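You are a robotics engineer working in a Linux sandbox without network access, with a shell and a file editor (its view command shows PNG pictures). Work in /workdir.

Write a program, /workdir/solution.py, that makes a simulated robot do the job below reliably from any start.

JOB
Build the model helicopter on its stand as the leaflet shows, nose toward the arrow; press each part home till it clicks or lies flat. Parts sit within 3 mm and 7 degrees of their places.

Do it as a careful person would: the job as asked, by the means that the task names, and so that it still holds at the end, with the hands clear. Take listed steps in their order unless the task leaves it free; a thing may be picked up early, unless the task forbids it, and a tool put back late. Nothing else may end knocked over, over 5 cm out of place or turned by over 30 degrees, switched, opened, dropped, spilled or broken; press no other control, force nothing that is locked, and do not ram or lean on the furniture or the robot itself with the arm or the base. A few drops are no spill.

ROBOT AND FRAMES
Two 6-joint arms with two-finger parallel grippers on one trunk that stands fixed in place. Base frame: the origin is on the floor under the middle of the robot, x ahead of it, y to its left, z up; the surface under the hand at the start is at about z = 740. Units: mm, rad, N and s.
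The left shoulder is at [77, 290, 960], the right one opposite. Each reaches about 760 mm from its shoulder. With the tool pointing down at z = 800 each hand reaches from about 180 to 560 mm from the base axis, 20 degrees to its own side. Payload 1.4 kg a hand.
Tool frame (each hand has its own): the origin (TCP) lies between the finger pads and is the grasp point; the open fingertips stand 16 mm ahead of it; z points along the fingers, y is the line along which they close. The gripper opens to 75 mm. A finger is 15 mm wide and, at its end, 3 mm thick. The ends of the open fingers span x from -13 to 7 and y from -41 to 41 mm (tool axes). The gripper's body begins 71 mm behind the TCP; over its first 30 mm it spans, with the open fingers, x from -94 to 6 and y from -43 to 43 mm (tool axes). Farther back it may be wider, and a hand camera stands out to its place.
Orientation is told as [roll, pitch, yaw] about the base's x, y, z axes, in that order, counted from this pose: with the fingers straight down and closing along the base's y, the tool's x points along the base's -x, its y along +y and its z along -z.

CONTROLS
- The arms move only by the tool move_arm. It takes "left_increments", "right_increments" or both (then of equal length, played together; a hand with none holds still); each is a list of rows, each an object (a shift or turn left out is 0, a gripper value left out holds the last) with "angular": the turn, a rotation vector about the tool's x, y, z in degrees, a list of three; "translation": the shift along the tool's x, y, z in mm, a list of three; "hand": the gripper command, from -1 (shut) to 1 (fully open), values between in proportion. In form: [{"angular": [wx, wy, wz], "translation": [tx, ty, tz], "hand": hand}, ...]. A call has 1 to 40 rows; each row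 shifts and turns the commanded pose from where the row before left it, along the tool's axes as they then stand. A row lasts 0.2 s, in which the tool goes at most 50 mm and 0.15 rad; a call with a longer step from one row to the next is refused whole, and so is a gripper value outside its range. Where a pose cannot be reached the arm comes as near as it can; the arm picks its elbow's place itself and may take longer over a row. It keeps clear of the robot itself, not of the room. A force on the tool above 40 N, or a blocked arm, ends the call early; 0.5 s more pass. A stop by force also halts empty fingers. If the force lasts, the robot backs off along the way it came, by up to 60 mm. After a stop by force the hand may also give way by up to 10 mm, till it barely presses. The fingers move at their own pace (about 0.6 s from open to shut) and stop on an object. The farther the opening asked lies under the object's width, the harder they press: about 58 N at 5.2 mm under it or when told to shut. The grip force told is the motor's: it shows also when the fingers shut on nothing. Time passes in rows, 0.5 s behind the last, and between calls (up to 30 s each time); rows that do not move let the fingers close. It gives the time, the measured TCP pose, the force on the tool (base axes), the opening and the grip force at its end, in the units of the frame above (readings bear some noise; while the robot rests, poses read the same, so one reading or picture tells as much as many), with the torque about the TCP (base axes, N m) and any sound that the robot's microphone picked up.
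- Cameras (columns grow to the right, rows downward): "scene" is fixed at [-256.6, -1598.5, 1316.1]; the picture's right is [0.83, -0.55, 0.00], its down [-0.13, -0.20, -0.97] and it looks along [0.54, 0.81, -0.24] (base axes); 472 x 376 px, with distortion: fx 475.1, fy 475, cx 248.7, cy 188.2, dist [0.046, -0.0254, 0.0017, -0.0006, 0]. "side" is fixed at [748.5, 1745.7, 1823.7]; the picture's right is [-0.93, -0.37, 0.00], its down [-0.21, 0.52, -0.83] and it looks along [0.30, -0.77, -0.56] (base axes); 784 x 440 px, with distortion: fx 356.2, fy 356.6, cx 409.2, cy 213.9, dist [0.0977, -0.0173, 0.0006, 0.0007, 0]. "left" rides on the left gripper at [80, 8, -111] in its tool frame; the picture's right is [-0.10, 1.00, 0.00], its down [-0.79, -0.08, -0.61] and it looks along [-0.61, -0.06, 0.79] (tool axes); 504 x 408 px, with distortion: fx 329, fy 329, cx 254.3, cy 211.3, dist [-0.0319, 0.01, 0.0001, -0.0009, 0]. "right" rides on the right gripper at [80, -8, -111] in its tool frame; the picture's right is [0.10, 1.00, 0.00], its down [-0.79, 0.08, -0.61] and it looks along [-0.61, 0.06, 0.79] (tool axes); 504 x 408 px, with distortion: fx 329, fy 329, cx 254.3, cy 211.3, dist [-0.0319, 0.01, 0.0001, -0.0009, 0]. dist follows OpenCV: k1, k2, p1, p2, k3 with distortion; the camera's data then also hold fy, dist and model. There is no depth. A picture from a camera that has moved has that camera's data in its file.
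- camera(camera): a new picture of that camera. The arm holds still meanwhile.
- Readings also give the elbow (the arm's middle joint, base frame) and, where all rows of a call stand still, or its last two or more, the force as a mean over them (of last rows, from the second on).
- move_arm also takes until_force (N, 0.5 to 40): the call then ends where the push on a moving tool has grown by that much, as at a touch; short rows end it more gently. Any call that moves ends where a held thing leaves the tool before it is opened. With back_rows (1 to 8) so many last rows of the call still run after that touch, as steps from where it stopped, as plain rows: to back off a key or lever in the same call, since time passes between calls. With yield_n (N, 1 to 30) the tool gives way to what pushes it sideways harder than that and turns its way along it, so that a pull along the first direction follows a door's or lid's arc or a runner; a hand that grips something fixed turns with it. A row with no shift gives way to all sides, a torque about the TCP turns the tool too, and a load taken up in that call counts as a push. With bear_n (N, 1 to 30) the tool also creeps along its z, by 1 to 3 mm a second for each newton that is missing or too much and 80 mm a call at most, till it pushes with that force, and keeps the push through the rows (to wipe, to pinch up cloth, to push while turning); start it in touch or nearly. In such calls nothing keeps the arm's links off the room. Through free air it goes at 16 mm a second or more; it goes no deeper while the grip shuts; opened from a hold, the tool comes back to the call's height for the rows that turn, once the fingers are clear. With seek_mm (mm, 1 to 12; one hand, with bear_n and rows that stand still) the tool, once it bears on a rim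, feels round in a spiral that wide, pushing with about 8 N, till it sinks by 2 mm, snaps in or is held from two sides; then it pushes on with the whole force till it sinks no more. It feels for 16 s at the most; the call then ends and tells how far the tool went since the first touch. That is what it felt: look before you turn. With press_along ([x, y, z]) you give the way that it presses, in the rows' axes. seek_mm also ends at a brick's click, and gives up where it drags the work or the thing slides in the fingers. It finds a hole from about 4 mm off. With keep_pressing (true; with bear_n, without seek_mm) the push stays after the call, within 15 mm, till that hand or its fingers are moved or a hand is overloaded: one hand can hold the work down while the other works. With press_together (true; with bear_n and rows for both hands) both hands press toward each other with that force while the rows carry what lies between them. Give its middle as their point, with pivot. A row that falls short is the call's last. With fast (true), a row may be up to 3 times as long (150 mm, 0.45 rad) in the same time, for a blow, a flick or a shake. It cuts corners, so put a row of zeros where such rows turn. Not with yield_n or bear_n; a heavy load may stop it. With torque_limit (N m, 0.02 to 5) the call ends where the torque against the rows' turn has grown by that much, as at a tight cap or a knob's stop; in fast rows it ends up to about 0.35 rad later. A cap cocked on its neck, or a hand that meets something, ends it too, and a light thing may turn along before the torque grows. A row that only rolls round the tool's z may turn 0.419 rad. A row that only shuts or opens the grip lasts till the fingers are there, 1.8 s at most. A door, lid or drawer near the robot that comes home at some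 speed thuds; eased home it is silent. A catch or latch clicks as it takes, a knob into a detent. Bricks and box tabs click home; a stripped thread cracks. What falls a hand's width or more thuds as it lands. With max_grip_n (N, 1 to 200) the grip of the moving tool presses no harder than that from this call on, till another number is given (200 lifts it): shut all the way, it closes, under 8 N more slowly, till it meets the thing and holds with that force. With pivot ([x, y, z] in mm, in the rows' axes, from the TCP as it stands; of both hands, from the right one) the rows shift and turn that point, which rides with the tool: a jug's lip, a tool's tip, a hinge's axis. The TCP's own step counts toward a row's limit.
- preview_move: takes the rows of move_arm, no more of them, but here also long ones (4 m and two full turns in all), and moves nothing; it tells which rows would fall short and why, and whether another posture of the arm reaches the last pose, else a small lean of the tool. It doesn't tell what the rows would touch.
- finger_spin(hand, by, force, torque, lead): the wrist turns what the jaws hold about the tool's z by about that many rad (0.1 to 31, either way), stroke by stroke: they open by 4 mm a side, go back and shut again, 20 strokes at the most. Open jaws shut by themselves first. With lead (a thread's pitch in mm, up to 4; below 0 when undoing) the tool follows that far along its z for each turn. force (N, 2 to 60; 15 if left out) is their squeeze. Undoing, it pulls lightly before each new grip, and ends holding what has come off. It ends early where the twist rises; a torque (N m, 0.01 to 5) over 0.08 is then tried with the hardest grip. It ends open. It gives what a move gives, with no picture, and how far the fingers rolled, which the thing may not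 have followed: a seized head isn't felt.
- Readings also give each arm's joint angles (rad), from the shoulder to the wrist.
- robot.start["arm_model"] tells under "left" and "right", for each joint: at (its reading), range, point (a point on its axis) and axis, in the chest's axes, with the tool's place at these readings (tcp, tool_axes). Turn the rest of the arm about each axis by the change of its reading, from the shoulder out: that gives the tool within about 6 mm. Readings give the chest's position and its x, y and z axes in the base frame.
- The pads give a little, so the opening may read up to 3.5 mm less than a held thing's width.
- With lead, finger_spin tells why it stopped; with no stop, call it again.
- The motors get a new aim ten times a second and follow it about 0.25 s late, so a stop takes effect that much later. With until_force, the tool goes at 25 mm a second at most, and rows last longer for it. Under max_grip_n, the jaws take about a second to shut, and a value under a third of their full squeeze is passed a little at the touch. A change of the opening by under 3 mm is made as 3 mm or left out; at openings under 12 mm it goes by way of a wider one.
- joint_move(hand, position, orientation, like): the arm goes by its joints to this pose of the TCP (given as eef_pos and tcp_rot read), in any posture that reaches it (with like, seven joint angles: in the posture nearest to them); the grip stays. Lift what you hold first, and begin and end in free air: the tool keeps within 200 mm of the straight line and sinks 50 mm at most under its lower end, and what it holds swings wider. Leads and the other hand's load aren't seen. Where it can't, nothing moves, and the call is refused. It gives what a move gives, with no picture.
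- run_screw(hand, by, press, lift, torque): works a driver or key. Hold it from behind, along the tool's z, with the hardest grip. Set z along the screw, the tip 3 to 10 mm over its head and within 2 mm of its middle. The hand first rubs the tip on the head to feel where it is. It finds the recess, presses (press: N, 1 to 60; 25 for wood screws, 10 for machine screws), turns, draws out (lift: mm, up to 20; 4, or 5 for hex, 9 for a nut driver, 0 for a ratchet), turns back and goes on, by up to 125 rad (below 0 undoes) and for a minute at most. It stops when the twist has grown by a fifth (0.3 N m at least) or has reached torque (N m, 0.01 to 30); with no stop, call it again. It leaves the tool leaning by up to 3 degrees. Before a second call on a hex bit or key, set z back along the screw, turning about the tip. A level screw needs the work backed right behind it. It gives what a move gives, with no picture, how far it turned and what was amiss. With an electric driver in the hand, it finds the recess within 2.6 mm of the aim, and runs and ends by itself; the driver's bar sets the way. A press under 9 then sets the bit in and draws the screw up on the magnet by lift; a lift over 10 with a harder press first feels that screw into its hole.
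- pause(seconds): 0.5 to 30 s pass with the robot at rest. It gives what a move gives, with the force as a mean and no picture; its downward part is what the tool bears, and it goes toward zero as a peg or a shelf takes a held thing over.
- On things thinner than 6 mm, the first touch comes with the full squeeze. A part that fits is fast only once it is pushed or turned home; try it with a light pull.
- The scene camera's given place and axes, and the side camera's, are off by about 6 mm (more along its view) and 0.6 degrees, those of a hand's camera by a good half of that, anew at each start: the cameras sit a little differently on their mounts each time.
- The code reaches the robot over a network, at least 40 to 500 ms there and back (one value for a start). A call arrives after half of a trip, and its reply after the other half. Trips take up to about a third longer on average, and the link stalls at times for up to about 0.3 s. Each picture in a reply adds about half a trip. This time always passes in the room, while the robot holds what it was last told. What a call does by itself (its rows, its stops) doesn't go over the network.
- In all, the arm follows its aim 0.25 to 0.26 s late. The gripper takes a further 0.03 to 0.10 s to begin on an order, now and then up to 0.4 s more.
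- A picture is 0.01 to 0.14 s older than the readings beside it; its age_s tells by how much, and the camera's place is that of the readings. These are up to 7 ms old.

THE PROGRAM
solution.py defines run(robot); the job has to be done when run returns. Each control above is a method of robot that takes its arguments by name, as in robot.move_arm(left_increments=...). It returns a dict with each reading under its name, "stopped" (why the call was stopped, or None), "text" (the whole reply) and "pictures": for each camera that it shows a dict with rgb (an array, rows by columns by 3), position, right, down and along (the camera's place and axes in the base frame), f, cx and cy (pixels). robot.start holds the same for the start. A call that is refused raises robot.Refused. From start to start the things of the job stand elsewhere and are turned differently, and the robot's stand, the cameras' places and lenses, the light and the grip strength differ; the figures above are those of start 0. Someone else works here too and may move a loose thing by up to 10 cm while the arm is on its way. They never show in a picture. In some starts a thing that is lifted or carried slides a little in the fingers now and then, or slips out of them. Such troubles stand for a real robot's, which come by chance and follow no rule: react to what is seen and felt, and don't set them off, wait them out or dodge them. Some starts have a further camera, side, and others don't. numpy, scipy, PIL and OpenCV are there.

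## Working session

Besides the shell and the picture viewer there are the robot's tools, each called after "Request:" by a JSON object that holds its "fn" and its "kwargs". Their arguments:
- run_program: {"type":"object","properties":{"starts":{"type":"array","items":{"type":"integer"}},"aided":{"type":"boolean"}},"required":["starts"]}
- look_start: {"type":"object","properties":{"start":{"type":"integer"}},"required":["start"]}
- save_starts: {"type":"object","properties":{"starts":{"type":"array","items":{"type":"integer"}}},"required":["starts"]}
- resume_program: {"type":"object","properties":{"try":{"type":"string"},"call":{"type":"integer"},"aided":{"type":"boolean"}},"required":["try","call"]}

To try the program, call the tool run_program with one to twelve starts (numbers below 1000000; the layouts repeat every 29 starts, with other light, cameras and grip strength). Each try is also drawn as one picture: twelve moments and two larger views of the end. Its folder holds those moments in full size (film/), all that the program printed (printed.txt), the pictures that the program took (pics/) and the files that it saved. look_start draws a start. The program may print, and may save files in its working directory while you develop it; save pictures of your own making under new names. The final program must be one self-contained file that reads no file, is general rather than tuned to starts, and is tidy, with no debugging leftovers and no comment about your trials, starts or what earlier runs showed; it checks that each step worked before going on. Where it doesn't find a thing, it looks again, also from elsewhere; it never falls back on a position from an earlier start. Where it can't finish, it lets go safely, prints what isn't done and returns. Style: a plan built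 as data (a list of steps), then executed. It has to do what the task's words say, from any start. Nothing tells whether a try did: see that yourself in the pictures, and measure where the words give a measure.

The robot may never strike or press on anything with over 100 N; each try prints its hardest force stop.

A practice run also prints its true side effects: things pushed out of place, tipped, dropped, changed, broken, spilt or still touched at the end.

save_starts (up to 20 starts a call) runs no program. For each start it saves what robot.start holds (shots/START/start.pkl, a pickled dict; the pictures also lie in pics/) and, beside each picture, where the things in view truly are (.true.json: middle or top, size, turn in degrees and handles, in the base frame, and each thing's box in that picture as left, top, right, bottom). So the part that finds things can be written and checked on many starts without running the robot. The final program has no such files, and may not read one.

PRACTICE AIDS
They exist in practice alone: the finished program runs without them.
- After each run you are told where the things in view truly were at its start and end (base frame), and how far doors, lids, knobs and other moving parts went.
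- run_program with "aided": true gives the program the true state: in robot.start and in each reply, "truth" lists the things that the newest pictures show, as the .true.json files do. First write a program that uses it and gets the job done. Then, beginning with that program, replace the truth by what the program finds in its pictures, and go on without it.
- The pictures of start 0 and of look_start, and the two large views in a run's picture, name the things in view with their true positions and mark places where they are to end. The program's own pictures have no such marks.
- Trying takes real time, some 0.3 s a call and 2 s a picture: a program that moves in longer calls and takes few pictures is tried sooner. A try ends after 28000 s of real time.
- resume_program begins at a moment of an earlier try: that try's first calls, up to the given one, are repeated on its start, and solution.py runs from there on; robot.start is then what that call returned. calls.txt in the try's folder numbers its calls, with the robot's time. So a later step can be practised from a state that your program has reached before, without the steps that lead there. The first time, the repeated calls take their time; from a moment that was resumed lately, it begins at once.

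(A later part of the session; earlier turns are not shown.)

```bash
cd /workdir; ls; wc -l src/*.py; cat build.py
```

```text
an.py
ba.py
build.py
cal0.py
cal_left.npy
cal_right.npy
dev
e1.py
e2.py
e3.py
e4.py
e5.py
e6.py
e7.py
geo.py
info.pkl
kin.py
mdl.py
old
ortho.py
ov.py
pics
runs
shots
solution.py
src
start0
state.pkl
tl.py
v
xlib.py
  229 src/a_geometry.py
   59 src/b_arm.py
  214 src/c_parts.py
  249 src/d_vision.py
   98 src/e_calibration.py
  107 src/f_world.py
  190 src/g_planner.py
  204 src/h_sight.py
  190 src/i_hand.py
   82 src/j_fitting.py
  296 src/k_job.py
   28 src/z_dev.py
 1946 total
"""python build.py [final] [extra.py]: concatenates src/*.py into solution.py"""
import glob,sys,re
final='final' in sys.argv;out=[]
for f in sorted(glob.glob('/workdir/src/[a-z]_*.py')):
    L=[l for l in open(f).read().split('\n') if not re.match(r'from [a-z]_\w+ import \*',l) and not(final and l.rstrip().endswith('# DEV'))]
    out.append('\n'.join(L).strip('\n'))
s='\n\n\n'.join(out)+'\n'
s=re.sub(r'\n{4,}','\n\n\n',s)
for a in sys.argv[1:]:
    if a.endswith('.py'): s+='\n'+open(a).read()
    elif a.startswith('@'):
        import pickle,base64
        run,call=a[1:].split(':');C=pickle.load(open(glob.glob('/workdir/runs/%s*/log.pkl'%run)[0],'rb'))[2]
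        c=[c for c in C if c[0]==int(call)][-1];print(c[:3]);s+='RESUME=%r\n'%base64.b64encode(c[3])
    elif '=' in a: s+=a+'\n'
compile(s,'s','exec');open('/workdir/solution.py','w').write(s);print(len(s.split('\n')),'lines')
```

```bash
cd /workdir; cat src/a_geometry.py src/b_arm.py src/c_parts.py
```

```text
from copy import copy
from functools import cache, cached_property
from itertools import product

import cv2
import numpy as np
from scipy import ndimage
from scipy.spatial import ConvexHull
from scipy.spatial.transform import Rotation

import pickle, time  # DEV
np.set_printoptions(precision=1, suppress=True, linewidth=220)  # DEV
EVENTS, CLOCK, QUIET, OUT = [], [0.0], [False], [None]  # DEV
def log(*a):  # DEV
    if not QUIET[0]: print("%5.0f" % CLOCK[0], *[round(float(x), 2) if isinstance(x, (float, np.floating)) else x for x in a], flush=True, file=OUT[0])  # DEV
def record(tag, picture, kind=None, *a):  # DEV
    EVENTS.append((tag, getattr(picture, "number", None), kind and kind.name, [(x.T, x.quality, x.seen, x.guess) if hasattr(x, "quality") else x for x in a]))  # DEV
# ---------------------------------------------------------------- geometry (mm, rad)

TABLE = 740.0
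UP = np.array([0.0, 0.0, 1.0])
DEG = np.pi / 180


def rx(a):
    c, s = np.cos(a), np.sin(a)
    return np.array([[1, 0, 0], [0, c, -s], [0, s, c]])


def ry(a):
    c, s = np.cos(a), np.sin(a)
    return np.array([[c, 0, s], [0, 1, 0], [-s, 0, c]])


def rz(a):
    c, s = np.cos(a), np.sin(a)
    return np.array([[c, -s, 0], [s, c, 0], [0, 0, 1]])


def pose(R=None, p=(0, 0, 0)):
    T = np.eye(4)
    if R is not None:
        T[:3, :3] = R
    T[:3, 3] = p
    return T


def shift(x, y, z):
    return pose(p=(x, y, z))


def lifted(T, height):
    return shift(0, 0, height) @ T


def backed(tool, rise):
    """Tool poses raised along a way that draws the open fingers straight off what lies between them."""
    way, raised = UP - tool[..., 2:3, 1] * tool[..., :3, 1], np.array(tool)
    raised[..., :3, 3] += rise * way / way[..., 2:]
    return raised


def inv(T):
    return pose(T[:3, :3].T, -T[:3, :3].T @ T[:3, 3])


def move(T, points):
    return np.asarray(points, float) @ T[:3, :3].T + T[:3, 3]


def norm(v):
    return np.linalg.norm(v, axis=-1)


def unit(v):
    return np.asarray(v, float) / np.maximum(norm(v)[..., None], 1e-12)


def ramp(x, low, high):
    return np.clip((x - low) / (high - low), 0, 1)


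def twist(x):
    """Pose from a rotation vector x[:3] and a shift x[3:]."""
    return pose(cv2.Rodrigues(np.array(x[:3], float))[0], x[3:])


def untwist(T):
    return np.r_[Rotation.from_matrix(T[:3, :3]).as_rotvec(), T[:3, 3]]


def adjoint(T):
    """Carries a small twist from the frame T into the frame that T is given in."""
    A = np.zeros((6, 6))
    A[:3, :3] = A[3:, 3:] = T[:3, :3]
    A[3:, :3] = np.cross(T[:3, 3], T[:3, :3].T).T
    return A


def carry(T, cov):
    return adjoint(T) @ cov @ adjoint(T).T


def spread(turn, travel):
    """Covariance of a twist from its deviations in degrees and mm, each one number or three."""
    return np.diag(np.r_[np.ones(3) * turn * DEG, np.ones(3) * travel] ** 2)


def box(x0, x1, y0, y1, z0, z1):
    return np.array([[x, y, z] for x in (x0, x1) for y in (y0, y1) for z in (z0, z1)], float)


def rounded(corners, r):
    """A box with its edges rounded off."""
    outward = np.sign(corners - corners.mean(0))
    ways = unit([way for way in product(range(4), repeat=3) if sum(way) == 3])
    return (corners[:, None] + r * outward[:, None] * (ways - 1)).reshape(-1, 3)


def drum(r, z0, z1, x=0.0, sides=24):
    a = np.arange(sides) * 2 * np.pi / sides
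    r *= 1.5 - 0.5 * np.cos(np.pi / sides)
    return np.array([[x + r * np.cos(b), r * np.sin(b), z] for b in a for z in (z0, z1)])


def rod(a, b, r):
    w = unit(np.subtract(b, a))
    u = unit(np.cross(w, UP))
    return a + drum(r, 0, norm(np.subtract(b, a)), sides=12) @ np.array([u, np.cross(w, u), w])


def plate(corners, thickness):
    return np.vstack([np.add(corners, 0.5 * s * np.array(thickness)) for s in (-1, 1)])


class Shape:
    """A rigid thing made of convex solids, each given as its corners and its colour."""

    def __init__(self, solids, step=1.5):
        self.pieces = list(solids)
        self.vertices = np.vstack([corners for corners, _ in self.pieces])
        self.solids, self.views, edges, first = [], {}, [], 0
        for corners, _ in self.pieces:
            hull = ConvexHull(corners)
            planes = hull.equations[np.unique(hull.equations.round(4), axis=0, return_index=True)[1]]
            middle = (corners.min(0) + corners.max(0)) / 2
            self.solids.append((planes, middle, norm(corners - middle).max()))
            for f, (triangle, neighbours) in enumerate(zip(hull.simplices + first, hull.neighbors)):
                for k, g in enumerate(neighbours):
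                    n, m = hull.equations[f, :3], hull.equations[g, :3]
                    if g > f and n @ m < 0.9999:
                        edges.append((triangle[k - 1], triangle[k - 2], n, m))
            first += len(corners)
        a, b, n, m = (np.array(column) for column in zip(*edges))
        along = self.vertices[b] - self.vertices[a]
        count = np.maximum(1, np.round(norm(along) / step)).astype(int)
        e = np.repeat(np.arange(len(a)), count)
        share = np.concatenate([(np.arange(c) + 0.5) / c for c in count])[:, None]
        self.point = self.vertices[a[e]] + share * along[e]
        self.tangent, self.length = unit(along[e]), (norm(along) / count)[e]
        self.faces, self.sharp = (n[e], m[e]), (n * m).sum(1)[e] < 0.75
        self.middle = (self.vertices.min(0) + self.vertices.max(0)) / 2
        self.radius = norm(self.vertices - self.middle).max()
        probes = np.vstack([self.vertices, self.point])
        self.probes = probes[np.unique(np.round(probes / 2.5), axis=0, return_index=True)[1]]

    def undersides(self):
        """The directions that can point down when the shape rests on a table."""
        middles = [corners.mean(0) for corners, _ in self.pieces]
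        corners = self.vertices - np.average(middles, 0, [ConvexHull(corners).volume for corners, _ in self.pieces])
        rocks = 0.1 * unit([way for way in product((0, -1, 1), repeat=3)])
        downs = np.unique(ConvexHull(corners).equations[:, :3].round(3), axis=0)
        heights = (unit(downs[:, None] + rocks) @ corners.T).max(-1)
        return [unit(downs[i]) for i in heights[:, 0].argsort() if heights[i].min() > heights[i, 0] - 0.08]

    def hit(self, eye, rays, grow=0.0):
        """Where eye + t * ray first enters the shape: t (inf for a miss) and the solid's number."""
        best, which, way = np.full(len(rays), np.inf), np.full(len(rays), -1), unit(rays)
        for index, (planes, middle, radius) in enumerate(self.solids):
            to = middle - eye
            near = np.flatnonzero(to @ to - (way @ to) ** 2 < (radius + 2 * abs(grow)) ** 2)
            if len(near):
                rate = rays[near] @ planes[:, :3].T
                t = (grow - planes[:, 3] - planes[:, :3] @ eye) / np.where(np.abs(rate) < 1e-9, 1e-9, rate)
                enter, leave = np.where(rate < 0, t, -np.inf).max(1), np.where(rate >= 0, t, np.inf).min(1)
                good = (enter < leave) & (enter > 0) & (enter < best[near])
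                best[near[good]], which[near[good]] = enter[good], index
        return best, which

    def clearance(self, points, limit=20.0):
        """How far the nearest of these points lies outside the shape (below 0: inside), up to a limit."""
        points = points[norm(points - self.middle) < self.radius + limit]
        for planes, middle, radius in self.solids if len(points) else ():
            near = points[norm(points - middle) < radius + limit]
            if len(near):
                limit = min(limit, (near @ planes[:, :3].T + planes[:, 3]).max(1).min())
        return limit

    def gap(self, other, T, limit):
        """The gap to another shape that has the pose T in this one's frame, up to a limit."""
        if norm(move(T, other.middle) - self.middle) > self.radius + other.radius + limit:
            return limit
        limit = self.clearance(move(T, other.probes), limit)
        return other.clearance(move(inv(T), self.probes), limit) if limit > 0 else limit

    def looks(self, direction):
        """Sample points that show from this direction, with their colours and weights; None is the surround."""
        key = tuple(np.round(2.6 * unit(direction)))
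        if key not in self.views:
            w = unit(key)
            u = unit(np.cross(w, [0.6, 0.7, 0.4]))
            axes = np.array([u, np.cross(w, u)])
            flat = (self.vertices - self.middle) @ axes.T
            pitch = max(0.8, np.sqrt(np.ptp(flat, axis=0).prod()) / 70)
            grid = np.stack(np.meshgrid(*(np.arange(c.min() - 8, c.max() + 8, pitch) for c in flat.T)), -1)
            eye = self.middle + 2000 * w
            rays = self.middle + grid.reshape(-1, 2) @ axes - eye
            t, which = self.hit(eye, rays)
            gap, nearest = ndimage.distance_transform_edt(which.reshape(grid.shape[:2]) < 0, return_indices=True)
            points = eye + t.reshape(gap.shape)[tuple(nearest)].reshape(-1, 1) * rays
            colours = np.array([colour for _, colour in self.pieces] + [None])[which]
            groups = {c: np.flatnonzero(colours == c) for c in dict.fromkeys(colours) if c}
            weights = {c: np.sqrt(len(k)) for c, k in groups.items()}
            counts = {c: int(np.ceil(90 * weights[c] / sum(weights.values()))) for c in groups}
            groups[None], counts[None] = np.flatnonzero(np.abs(gap.ravel() * pitch - 5) < 2), 50
            dice = np.random.default_rng(0)
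            k = np.concatenate([dice.choice(groups[c], counts[c], len(groups[c]) < counts[c]) for c in groups])
            self.views[key] = points[k], colours[k]
        return self.views[key]
from a_geometry import *
# ---------------------------------------------------------------- the arms

SIDE = {"left": 1.0, "right": -1.0}
FINGERS_DOWN = np.diag([-1.0, 1.0, -1.0])
JOINT_LOW = np.array([-2.58, -1.53, 0.35, -1.53, 0.1, -2.05])
JOINT_HIGH = np.array([3.01, 2.05, 3.05, 1.53, 3.0, 2.05])
UPPER_ARM, FOREARM, WRIST, WRIST_TO_TCP = 264.0, np.array([245.0, 0, 60.0]), 74.0, np.array([44.0, 0, 166.3])
CAMERA_MOUNT = {"left": twist([-0.4959, -0.5483, 1.603, 80.1, 8.2, -110.8]),
                "right": twist([-0.5327, -0.4844, 1.4168, 80.4, -7.9, -112.2])}


def shoulder(side):
    return np.array([60.0, 300.0 * SIDE[side], 960.0])


def chain(side, q):
    """The tool's pose, and a point on each joint's axis with that axis."""
    s = SIDE[side]
    A = rz(-s * q[0])
    B = A @ ry(q[1] + q[2] + q[3] - np.pi)
    C = B @ rx(s * (q[4] - np.pi / 2))
    R = C @ rz(s * q[5]) @ FINGERS_DOWN
    links = [shoulder(side), 20 * A[:, 0], UPPER_ARM * A @ ry(q[1])[:, 2], A @ ry(q[1] + q[2] - np.pi / 2) @ FOREARM,
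             -WRIST * B[:, 2], np.zeros(3)]
    points = np.cumsum(links, axis=0)
    axes = np.array([-s * UP, A[:, 1], A[:, 1], A[:, 1], s * B[:, 0], s * C[:, 2]])
    return pose(R, points[-1] + R @ WRIST_TO_TCP), points, axes


def forward(side, q):
    return chain(side, q)[0]


def backward(side, T):
    """Joint angles for tool poses (any number at once), and how far each set is inside its limits."""
    s, R = SIDE[side], T[..., :3, :3]
    x, y, z = np.moveaxis(T[..., :3, 3] - R @ WRIST_TO_TCP - shoulder(side), -1, 0)
    a = np.arctan2(y, x)
    M = R @ FINGERS_DOWN
    ahead, aside = (np.cos(a)[..., None] * M[..., 0, :] + np.sin(a)[..., None] * M[..., 1, :],
                    np.cos(a)[..., None] * M[..., 1, :] - np.sin(a)[..., None] * M[..., 0, :])
    b = np.arctan2(ahead[..., 2], M[..., 2, 2])
    r, z, fore = np.hypot(x, y) - 20 + WRIST * np.sin(b), z + WRIST * np.cos(b), norm(FOREARM)
    k = (r * r + z * z - UPPER_ARM ** 2 - fore ** 2) / (2 * UPPER_ARM * fore)
    bend = np.arccos(np.clip(k, -1, 1))
    q2 = np.arctan2(r, z) - np.arctan2(fore * np.sin(bend), UPPER_ARM + fore * np.cos(bend))
    q3 = bend + np.arctan2(FOREARM[2], FOREARM[0])
    q = np.stack([-s * a, q2, q3, b + np.pi - q2 - q3, np.pi / 2 - s * np.arcsin(np.clip(aside[..., 2], -1, 1)),
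                  s * np.arctan2(aside[..., 0], aside[..., 1])], -1)
    return q, np.minimum(np.minimum(q - JOINT_LOW, JOINT_HIGH - q).min(-1), 2 * (0.97 - k))


def weight_on_joints(q):
    """The arm's own weight on each joint, in proportion."""
    _, upper, fore, hand, lean, _ = np.moveaxis(q, -1, 0)
    hand = upper + fore + hand - np.pi
    fore = np.cos(upper + fore - np.pi / 2 - 0.24) - 0.3 * np.sin(hand)
    return np.stack([0 * fore, np.sin(upper) + 0.6 * fore, fore, -np.sin(hand), -np.cos(hand) * np.cos(lean), 0 * fore], -1)
from b_arm import *
# ---------------------------------------------------------------- the gripper and the kit

FINGER = [[(5.3, 0, 16), (5.3, 2.8, 16), (-5.6, 0, 16), (-5.6, 2.2, 16), (5.4, 7.6, -11.1), (5.4, 1, -11.1),
           (-18, 0, 2.2), (-44.8, 0, -40)],
          [(5.4, 7.6, -11.1), (5.4, 1, -11.1), (5.5, 22.8, -48), (5.5, 4, -48), (-42.8, 0.5, -40)]]
FINGER_BASE = box(-62, 6, 0, 23, -72, -46)
HOUSING = [box(-94, 6, -45, 45, -175, -71),
           np.array([(x, y, z) for x, z in ((62, -123), (96, -97), (111, -116), (77, -143)) for y in (-30, 30)], float),
           box(-80, 77, -25, 25, -150, -123), box(-85, -3, -40, 40, -270, -175)]


def both_fingers(solids, opening):
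    return [(np.add(corners, (0, opening / 2, 0)) * (1, side, 1), "dark") for corners in solids for side in (-1, 1)]


@cache
def fingers(opening):
    return Shape(both_fingers(FINGER, opening))


@cache
def gripper(opening):
    return Shape(both_fingers(FINGER + [FINGER_BASE], opening) + [(corners, "dark") for corners in HOUSING], 4.0)


def placed(x, y, turn, rest):
    return pose(rz(turn), (x, y, 0)) @ rest


class Kind:
    """A kind of thing: its shape (z up as built, nose toward -x), the ways it can lie and the ways to grip it.

    folds: how many turns about z leave it the same. lies: its rotations as it usually rests on the table.
    pinches: (middle, width, frames whose y is the closing line, cost, whether it can be fitted from that grip).
    """

    def __init__(self, name, solids, folds=1, pinches=(), lies=(np.eye(3),)):
        self.name, self.shape, self.folds = name, Shape(solids), folds
        self.turns = np.array([pose(rz(2 * np.pi * i / folds)) for i in range(folds)])
        self.rests = [self.resting(R) for R in lies]
        self.grips = [(pose(A, middle) @ pose(ry(lean) @ FINGERS_DOWN) @ shift(0, 0, -depth), width,
                       cost + 0.12 * (depth - 5), fits)
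                      for middle, width, frames, cost, fits in pinches for A in frames for depth in (5, 8.5, 12)
                      for lean in np.arange(-150, 151, 5) * DEG]

    def resting(self, R):
        """The pose on the table with this rotation, and the turn after which it looks the same again."""
        period = 1 if abs(R[2, 2]) < 0.99 else (self.folds < ROUND) / self.folds
        return pose(R, (0, 0, TABLE - (self.shape.vertices @ R[2]).min())), 2 * np.pi * period

    @cached_property
    def any_rests(self):
        """The usual rests and those in which it may end after a fall."""
        rests = list(self.rests)
        for down in self.shape.undersides():
            if all((self.turns[:, :3, :3] @ down @ -rest[2, :3]).max() < 0.93 for rest, _ in rests):
                rests.append(self.resting(Rotation.align_vectors([-UP], [down])[0].as_matrix()))
        return rests

    def nearest(self, T, other):
        """Of the poses that look the same as T, the one that is turned most like the other."""
        turn = inv(T) @ other
        angle = np.arctan2(turn[1, 0] - turn[0, 1], turn[0, 0] + turn[1, 1])
        pitch = 2 * np.pi / self.folds
        return T @ pose(rz(angle if self.folds == ROUND else pitch * np.round(angle / pitch)))

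    def offset(self, T, other):
        """The turn and the shift, in the frame of T, that bring a thing to the other pose."""
        return untwist(inv(T) @ self.nearest(other, T))

    def alike(self, T, other):
        offset = self.offset(T, other)
        return norm(offset[:3]) < 0.3 and norm(offset[3:]) < 9


def headings(*degrees):
    return [rz(a * DEG) for a in degrees]


def stand_solids():
    solids = [(box(-68.2, -46.1, 2.9, 9.3, 10, 12), "gold"),
              (plate([(-68.2, 15, 11), (-68.2, -2.7, 11), (-85.9, 6.1, 11)], (0, 0, 2)), "gold"),
              (box(-89.7, 89.7, -51.7, 51.7, 2.7, 11.95), "slate"), (box(-70, 70, -32, 32, 0, 2.7), "dark")]
    for y in (-34, 34):
        for s in (-1, 1):
            solids += [(box(-15.7, 15.7, y + 4.15 * s, y + 7.5 * s, 11.95, 19), "dark"),
                       (box(57.1 * s, 61.8 * s, y - 5.7, y + 5.7, 11.95, 17.1), "dark")]
    return solids


def gear_solids():
    solids = [box(-37.9, 37.9, -14.8, 14.8, 19, 27.7)]
    for s in (-1, 1):
        solids += [rod((-55, 34 * s, 3), (55, 34 * s, 3), 2.85), drum(2.8, 27.7, 33.2, 28 * s)]
        for x in (-30, 30):
            solids += [rod((x, 34 * s, 3), (x, 27.4 * s, 17), 2.1), rod((x, 27.4 * s, 17), (x, 14 * s, 22.4), 2.1)]
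    return [(corners, "light") for corners in solids]


def frame_solids():
    solids = [(corners, "dark") for corners in (box(-94.8, -41.2, -20, 20, 7.9, 12.6), box(-107, -41.2, -23.3, 23.3, 0, 7.9),
                                                box(-41.2, 107, -16, 16, 0, 7.9), box(-91.6, -44.3, -12.9, 12.9, 7.9, 12.65))]
    for x, outer, inner, top in ((-24, 12.7, 9.7, 16.2), (34, 12.7, 9.7, 16.2), (5, 6.9, 3.2, 35.6)):
        solids += [(drum(outer, 7.9, top, x), "light"), (drum(inner, 7.9, top + 0.05, x), "dark")]
    for x, half, top in ((65.1, 14.4, 12.5), (93.7, 11.4, 15.5)):
        solids += [(box(x - 11.45, x + 11.45, -half, half, 7.9, top), "light"),
                   (box(x - 8.5, x + 8.5, 3 - half, half - 3, 7.9, top + 0.05), "dark")]
    return solids


def tail_solids():
    fins = [plate([(88.2, 0, 23.6), (x, 0, z), (x + 9.5, 0, z), (108, 0, 23.6)], (0, 1.4, 0)) for x, z in ((107, 49.9), (100.4, 0))]
    wing = plate([(x, y, 27.6) for x, y in ((62.3, 0), (76.2, 20), (83.3, 20), (83.3, -20), (76.2, -20))], (0, 0, 1.4))
    return [(box(-8, 8, -7.5, 7.5, 0, 31.4), "dark"), (rod((8, 0, 23.6), (122.2, 0, 23.6), 2.67), "light")] + [
        (corners, "red") for corners in fins + [wing]]


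def canopy_solids():
    ribs = np.array([(-46.5, 3.1, 3.8), (-39, 10.9, 13.5), (-26, 18.5, 23.8), (-9, 23.3, 33.5), (8, 23.3, 40.3),
                     (25, 23.3, 43.2), (46.5, 23.3, 43.2)])

    def skin(stations, start, count, proud):
        c, s = np.cos(np.linspace(start, np.pi - start, count)), np.abs(np.sin(np.linspace(start, np.pi - start, count)))
        return np.vstack([np.c_[np.full(count, x), (np.interp(x, *ribs.T[:2]) + proud) * np.sign(c) * np.abs(c) ** 0.64,
                                (np.interp(x, *ribs.T[::2]) + proud) * s ** 0.64] for x in stations])

    return [(skin(ribs[:, 0], 0, 15, 0), "red"), (skin((-19.4, -9, 8, 21.6), 0.63, 11, 0.3), "dark")]


def rotor_solids(colour, pitch):
    outline = [(x, side * half + sweep, 10.7 + pitch * side * half)
               for x, half, sweep in ((7.5, 3.5, 0), (35, 10.7, 0), (134, 6.7, 6.3)) for side in (-1, 1)]
    return [(drum(8.8, 0, 13.6), colour), (drum(3, 1, 13.65), "dark")] + [
        (plate(np.array(outline) * (s, s, 1), (0, 0, 1.4)), colour) for s in (-1, 1)]


def flybar_solids():
    return [(drum(7.7, 0, 17.4), "light")] + [
        solid for s in (-1, 1) for solid in ((rod((7 * s, 0, 13), (58.2 * s, 0, 13), 0.9), "light"),
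                                             (rod((58.2 * s, 0, 13), (72 * s, 0, 13), 3.3), "dark"))]


def sleeve(colour, radius, height):
    return [(drum(radius, 0, height), colour), (drum(3.2, 1, height + 0.05), "dark")]


ROUND = 24
ACROSS, EITHER_WAY = headings(0), headings(0, 180)
HUB_GRIPS = [(headings(a, -a) if a else ACROSS, (a / 35) ** 2) for a in (0, 15, 30, 45)]
ROTOR_GRIPS = [((0, 0, 9.5), 17.6, frames, cost, True) for frames, cost in HUB_GRIPS] + [
    ((x, (x - 35) / 15.7, 11), 21.4 - (x - 40) / 12.4, EITHER_WAY, 1.5 + x / 50, False) for x in (55, 90)]
STAND = Kind("stand", stand_solids())
BLOCK = Kind("shaft block", [(box(-24.8, 24.8, -19.8, 19.8, 0, 29.7), "brown"), (drum(3.6, 1, 29.75), "dark")], 2)
GEAR = Kind("landing gear", gear_solids(), 2, [((x, 0, 24), 29.6, ACROSS, abs(x) / 20, True) for x in (-12, 0, 12)])
FRAME = Kind("frame", frame_solids(), 1, [((-3, 0, 6.5), 32, EITHER_WAY, 0, True),
                                          ((5, 0, 30), 13.8, headings(*range(0, 360, 30)), 1.5, True)])
MOTOR = Kind("motor", [(drum(9.05, 3.1, 25.8), "light"), (drum(9.0, 0, 3.1), "dark"), (drum(4.0, 29.5, 35), "gold")], ROUND,
             [((0, 0, z), 18, ACROSS, abs(z - 16) / 12, True) for z in (15, 18, 21)], (ry(90 * DEG), np.eye(3)))
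RECEIVER = Kind("receiver", [(box(-7.75, 7.75, -10.75, 10.75, 0, 17.7), "green"), (box(-4.2, 4.2, -5.2, 5.2, 10, 17.75), "dark")], 2,
                [((0, 0, 14), 21.5, ACROSS, 0, True), ((0, 0, 14), 15.5, headings(90), 0, True)])
BATTERY = Kind("battery", [(rounded(box(-23, 23, -12, 12, 0, 18), 2), "blue")], 2,
               [((0, 0, 14), 23, ACROSS, 0, True), ((0, 0, 14), 45, headings(90), 0.7, True)])
SHAFT = Kind("main shaft", [(drum(23.1, 24.2, 28.6), "light"), (drum(2.7, 0, 107), "light"), (drum(6.7, 28.6, 40), "light")], ROUND,
             [((0, 0, 38), 13.4, ACROSS, 0, True)] + [((0, 0, z), 5.4, ACROSS, z / 80, True) for z in (50, 65, 85)], (ry(105 * DEG),))
TAIL = Kind("tail boom", tail_solids(), 1, [((0, 0, 24), 15, EITHER_WAY, 0, True)] + [
    ((x, 0, 23.6), 5.3, [rx(a * DEG) @ A for a in (-55, -45, -35, 0, 35, 45, 55) for A in EITHER_WAY], 1, False) for x in (28, 44)],
    (np.eye(3), ry(-8.3 * DEG) @ rx(90 * DEG), ry(-8.3 * DEG) @ rx(-90 * DEG)))
CANOPY = Kind("canopy", canopy_solids(), 1, [((x, 0, 17), 46.4, EITHER_WAY, abs(x - 12) / 20, True) for x in (6, 20)])
SWASHPLATE = Kind("swashplate", sleeve("blue", 12.4, 11.8), ROUND, [((0, 0, 9), 24.8, ACROSS, 0, True)])
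LOWER_ROTOR = Kind("lower rotor", rotor_solids("dark", 0.12), 2, ROTOR_GRIPS)
SPACER = Kind("spacer", sleeve("gold", 7.4, 17.5), ROUND, [((0, 0, 13), 14.8, ACROSS, 0, True)])
UPPER_ROTOR = Kind("upper rotor", rotor_solids("red", -0.12), 2, ROTOR_GRIPS)
FLYBAR = Kind("flybar", flybar_solids(), 2, [((0, 0, 13), 15.3, frames, cost, True) for frames, cost in HUB_GRIPS])
IN_BLOCK = shift(0, 0, 5.8)
BLOCK_WITH_SHAFT = Kind("shaft in its block", BLOCK.shape.pieces + [(move(IN_BLOCK, c), colour) for c, colour in SHAFT.shape.pieces], 2)


class Step:
    """A part, the part it goes on, its seat there, how far above the seat the two first meet, and whether it clicks."""

    def __init__(self, kind, host, seat, entry, clicks, turn=0):
        self.kind, self.host, self.entry, self.clicks = kind, host, entry, clicks
        self.seat = pose(rz(turn * DEG), seat)


PLAN = [
    Step(GEAR, STAND, (0, 0, 12), entry=7, clicks=True),
    Step(FRAME, GEAR, (-5, 0, 28), entry=6, clicks=True),
    Step(MOTOR, FRAME, (-24, 0, 8), entry=9.5, clicks=False),
    Step(MOTOR, FRAME, (34, 0, 8), entry=9.5, clicks=False),
    Step(RECEIVER, FRAME, (65.1, 0, 8), entry=5, clicks=True),
    Step(BATTERY, FRAME, (-68, 0, 8), entry=5, clicks=None),
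    Step(SHAFT, FRAME, (5, 0, 12), entry=24, clicks=True),
    Step(CANOPY, FRAME, (-87.5, 0, 8), entry=18, clicks=True),
    Step(TAIL, FRAME, (93.7, 0, 8), entry=8, clicks=None),
    Step(SWASHPLATE, SHAFT, (0, 0, 40), entry=67, clicks=None),
    Step(LOWER_ROTOR, SHAFT, (0, 0, 52), entry=55, clicks=None, turn=61),
    Step(SPACER, SHAFT, (0, 0, 66), entry=41, clicks=None),
    Step(UPPER_ROTOR, SHAFT, (0, 0, 84), entry=23, clicks=None, turn=-28),
    Step(FLYBAR, SHAFT, (0, 0, 98), entry=9, clicks=None),
]


def place_on_stand(step):
    host = next((other for other in PLAN if other.kind is step.host), None)
    return place_on_stand(host) @ step.seat if host else step.seat


@cache
def model_after(count):
    """The stand with the parts of so many steps on it, as one thing."""
    return Kind("model%d" % count, STAND.shape.pieces + [(move(place_on_stand(step), corners), colour)
                                               for step in PLAN[:count] for corners, colour in step.kind.shape.pieces])
```

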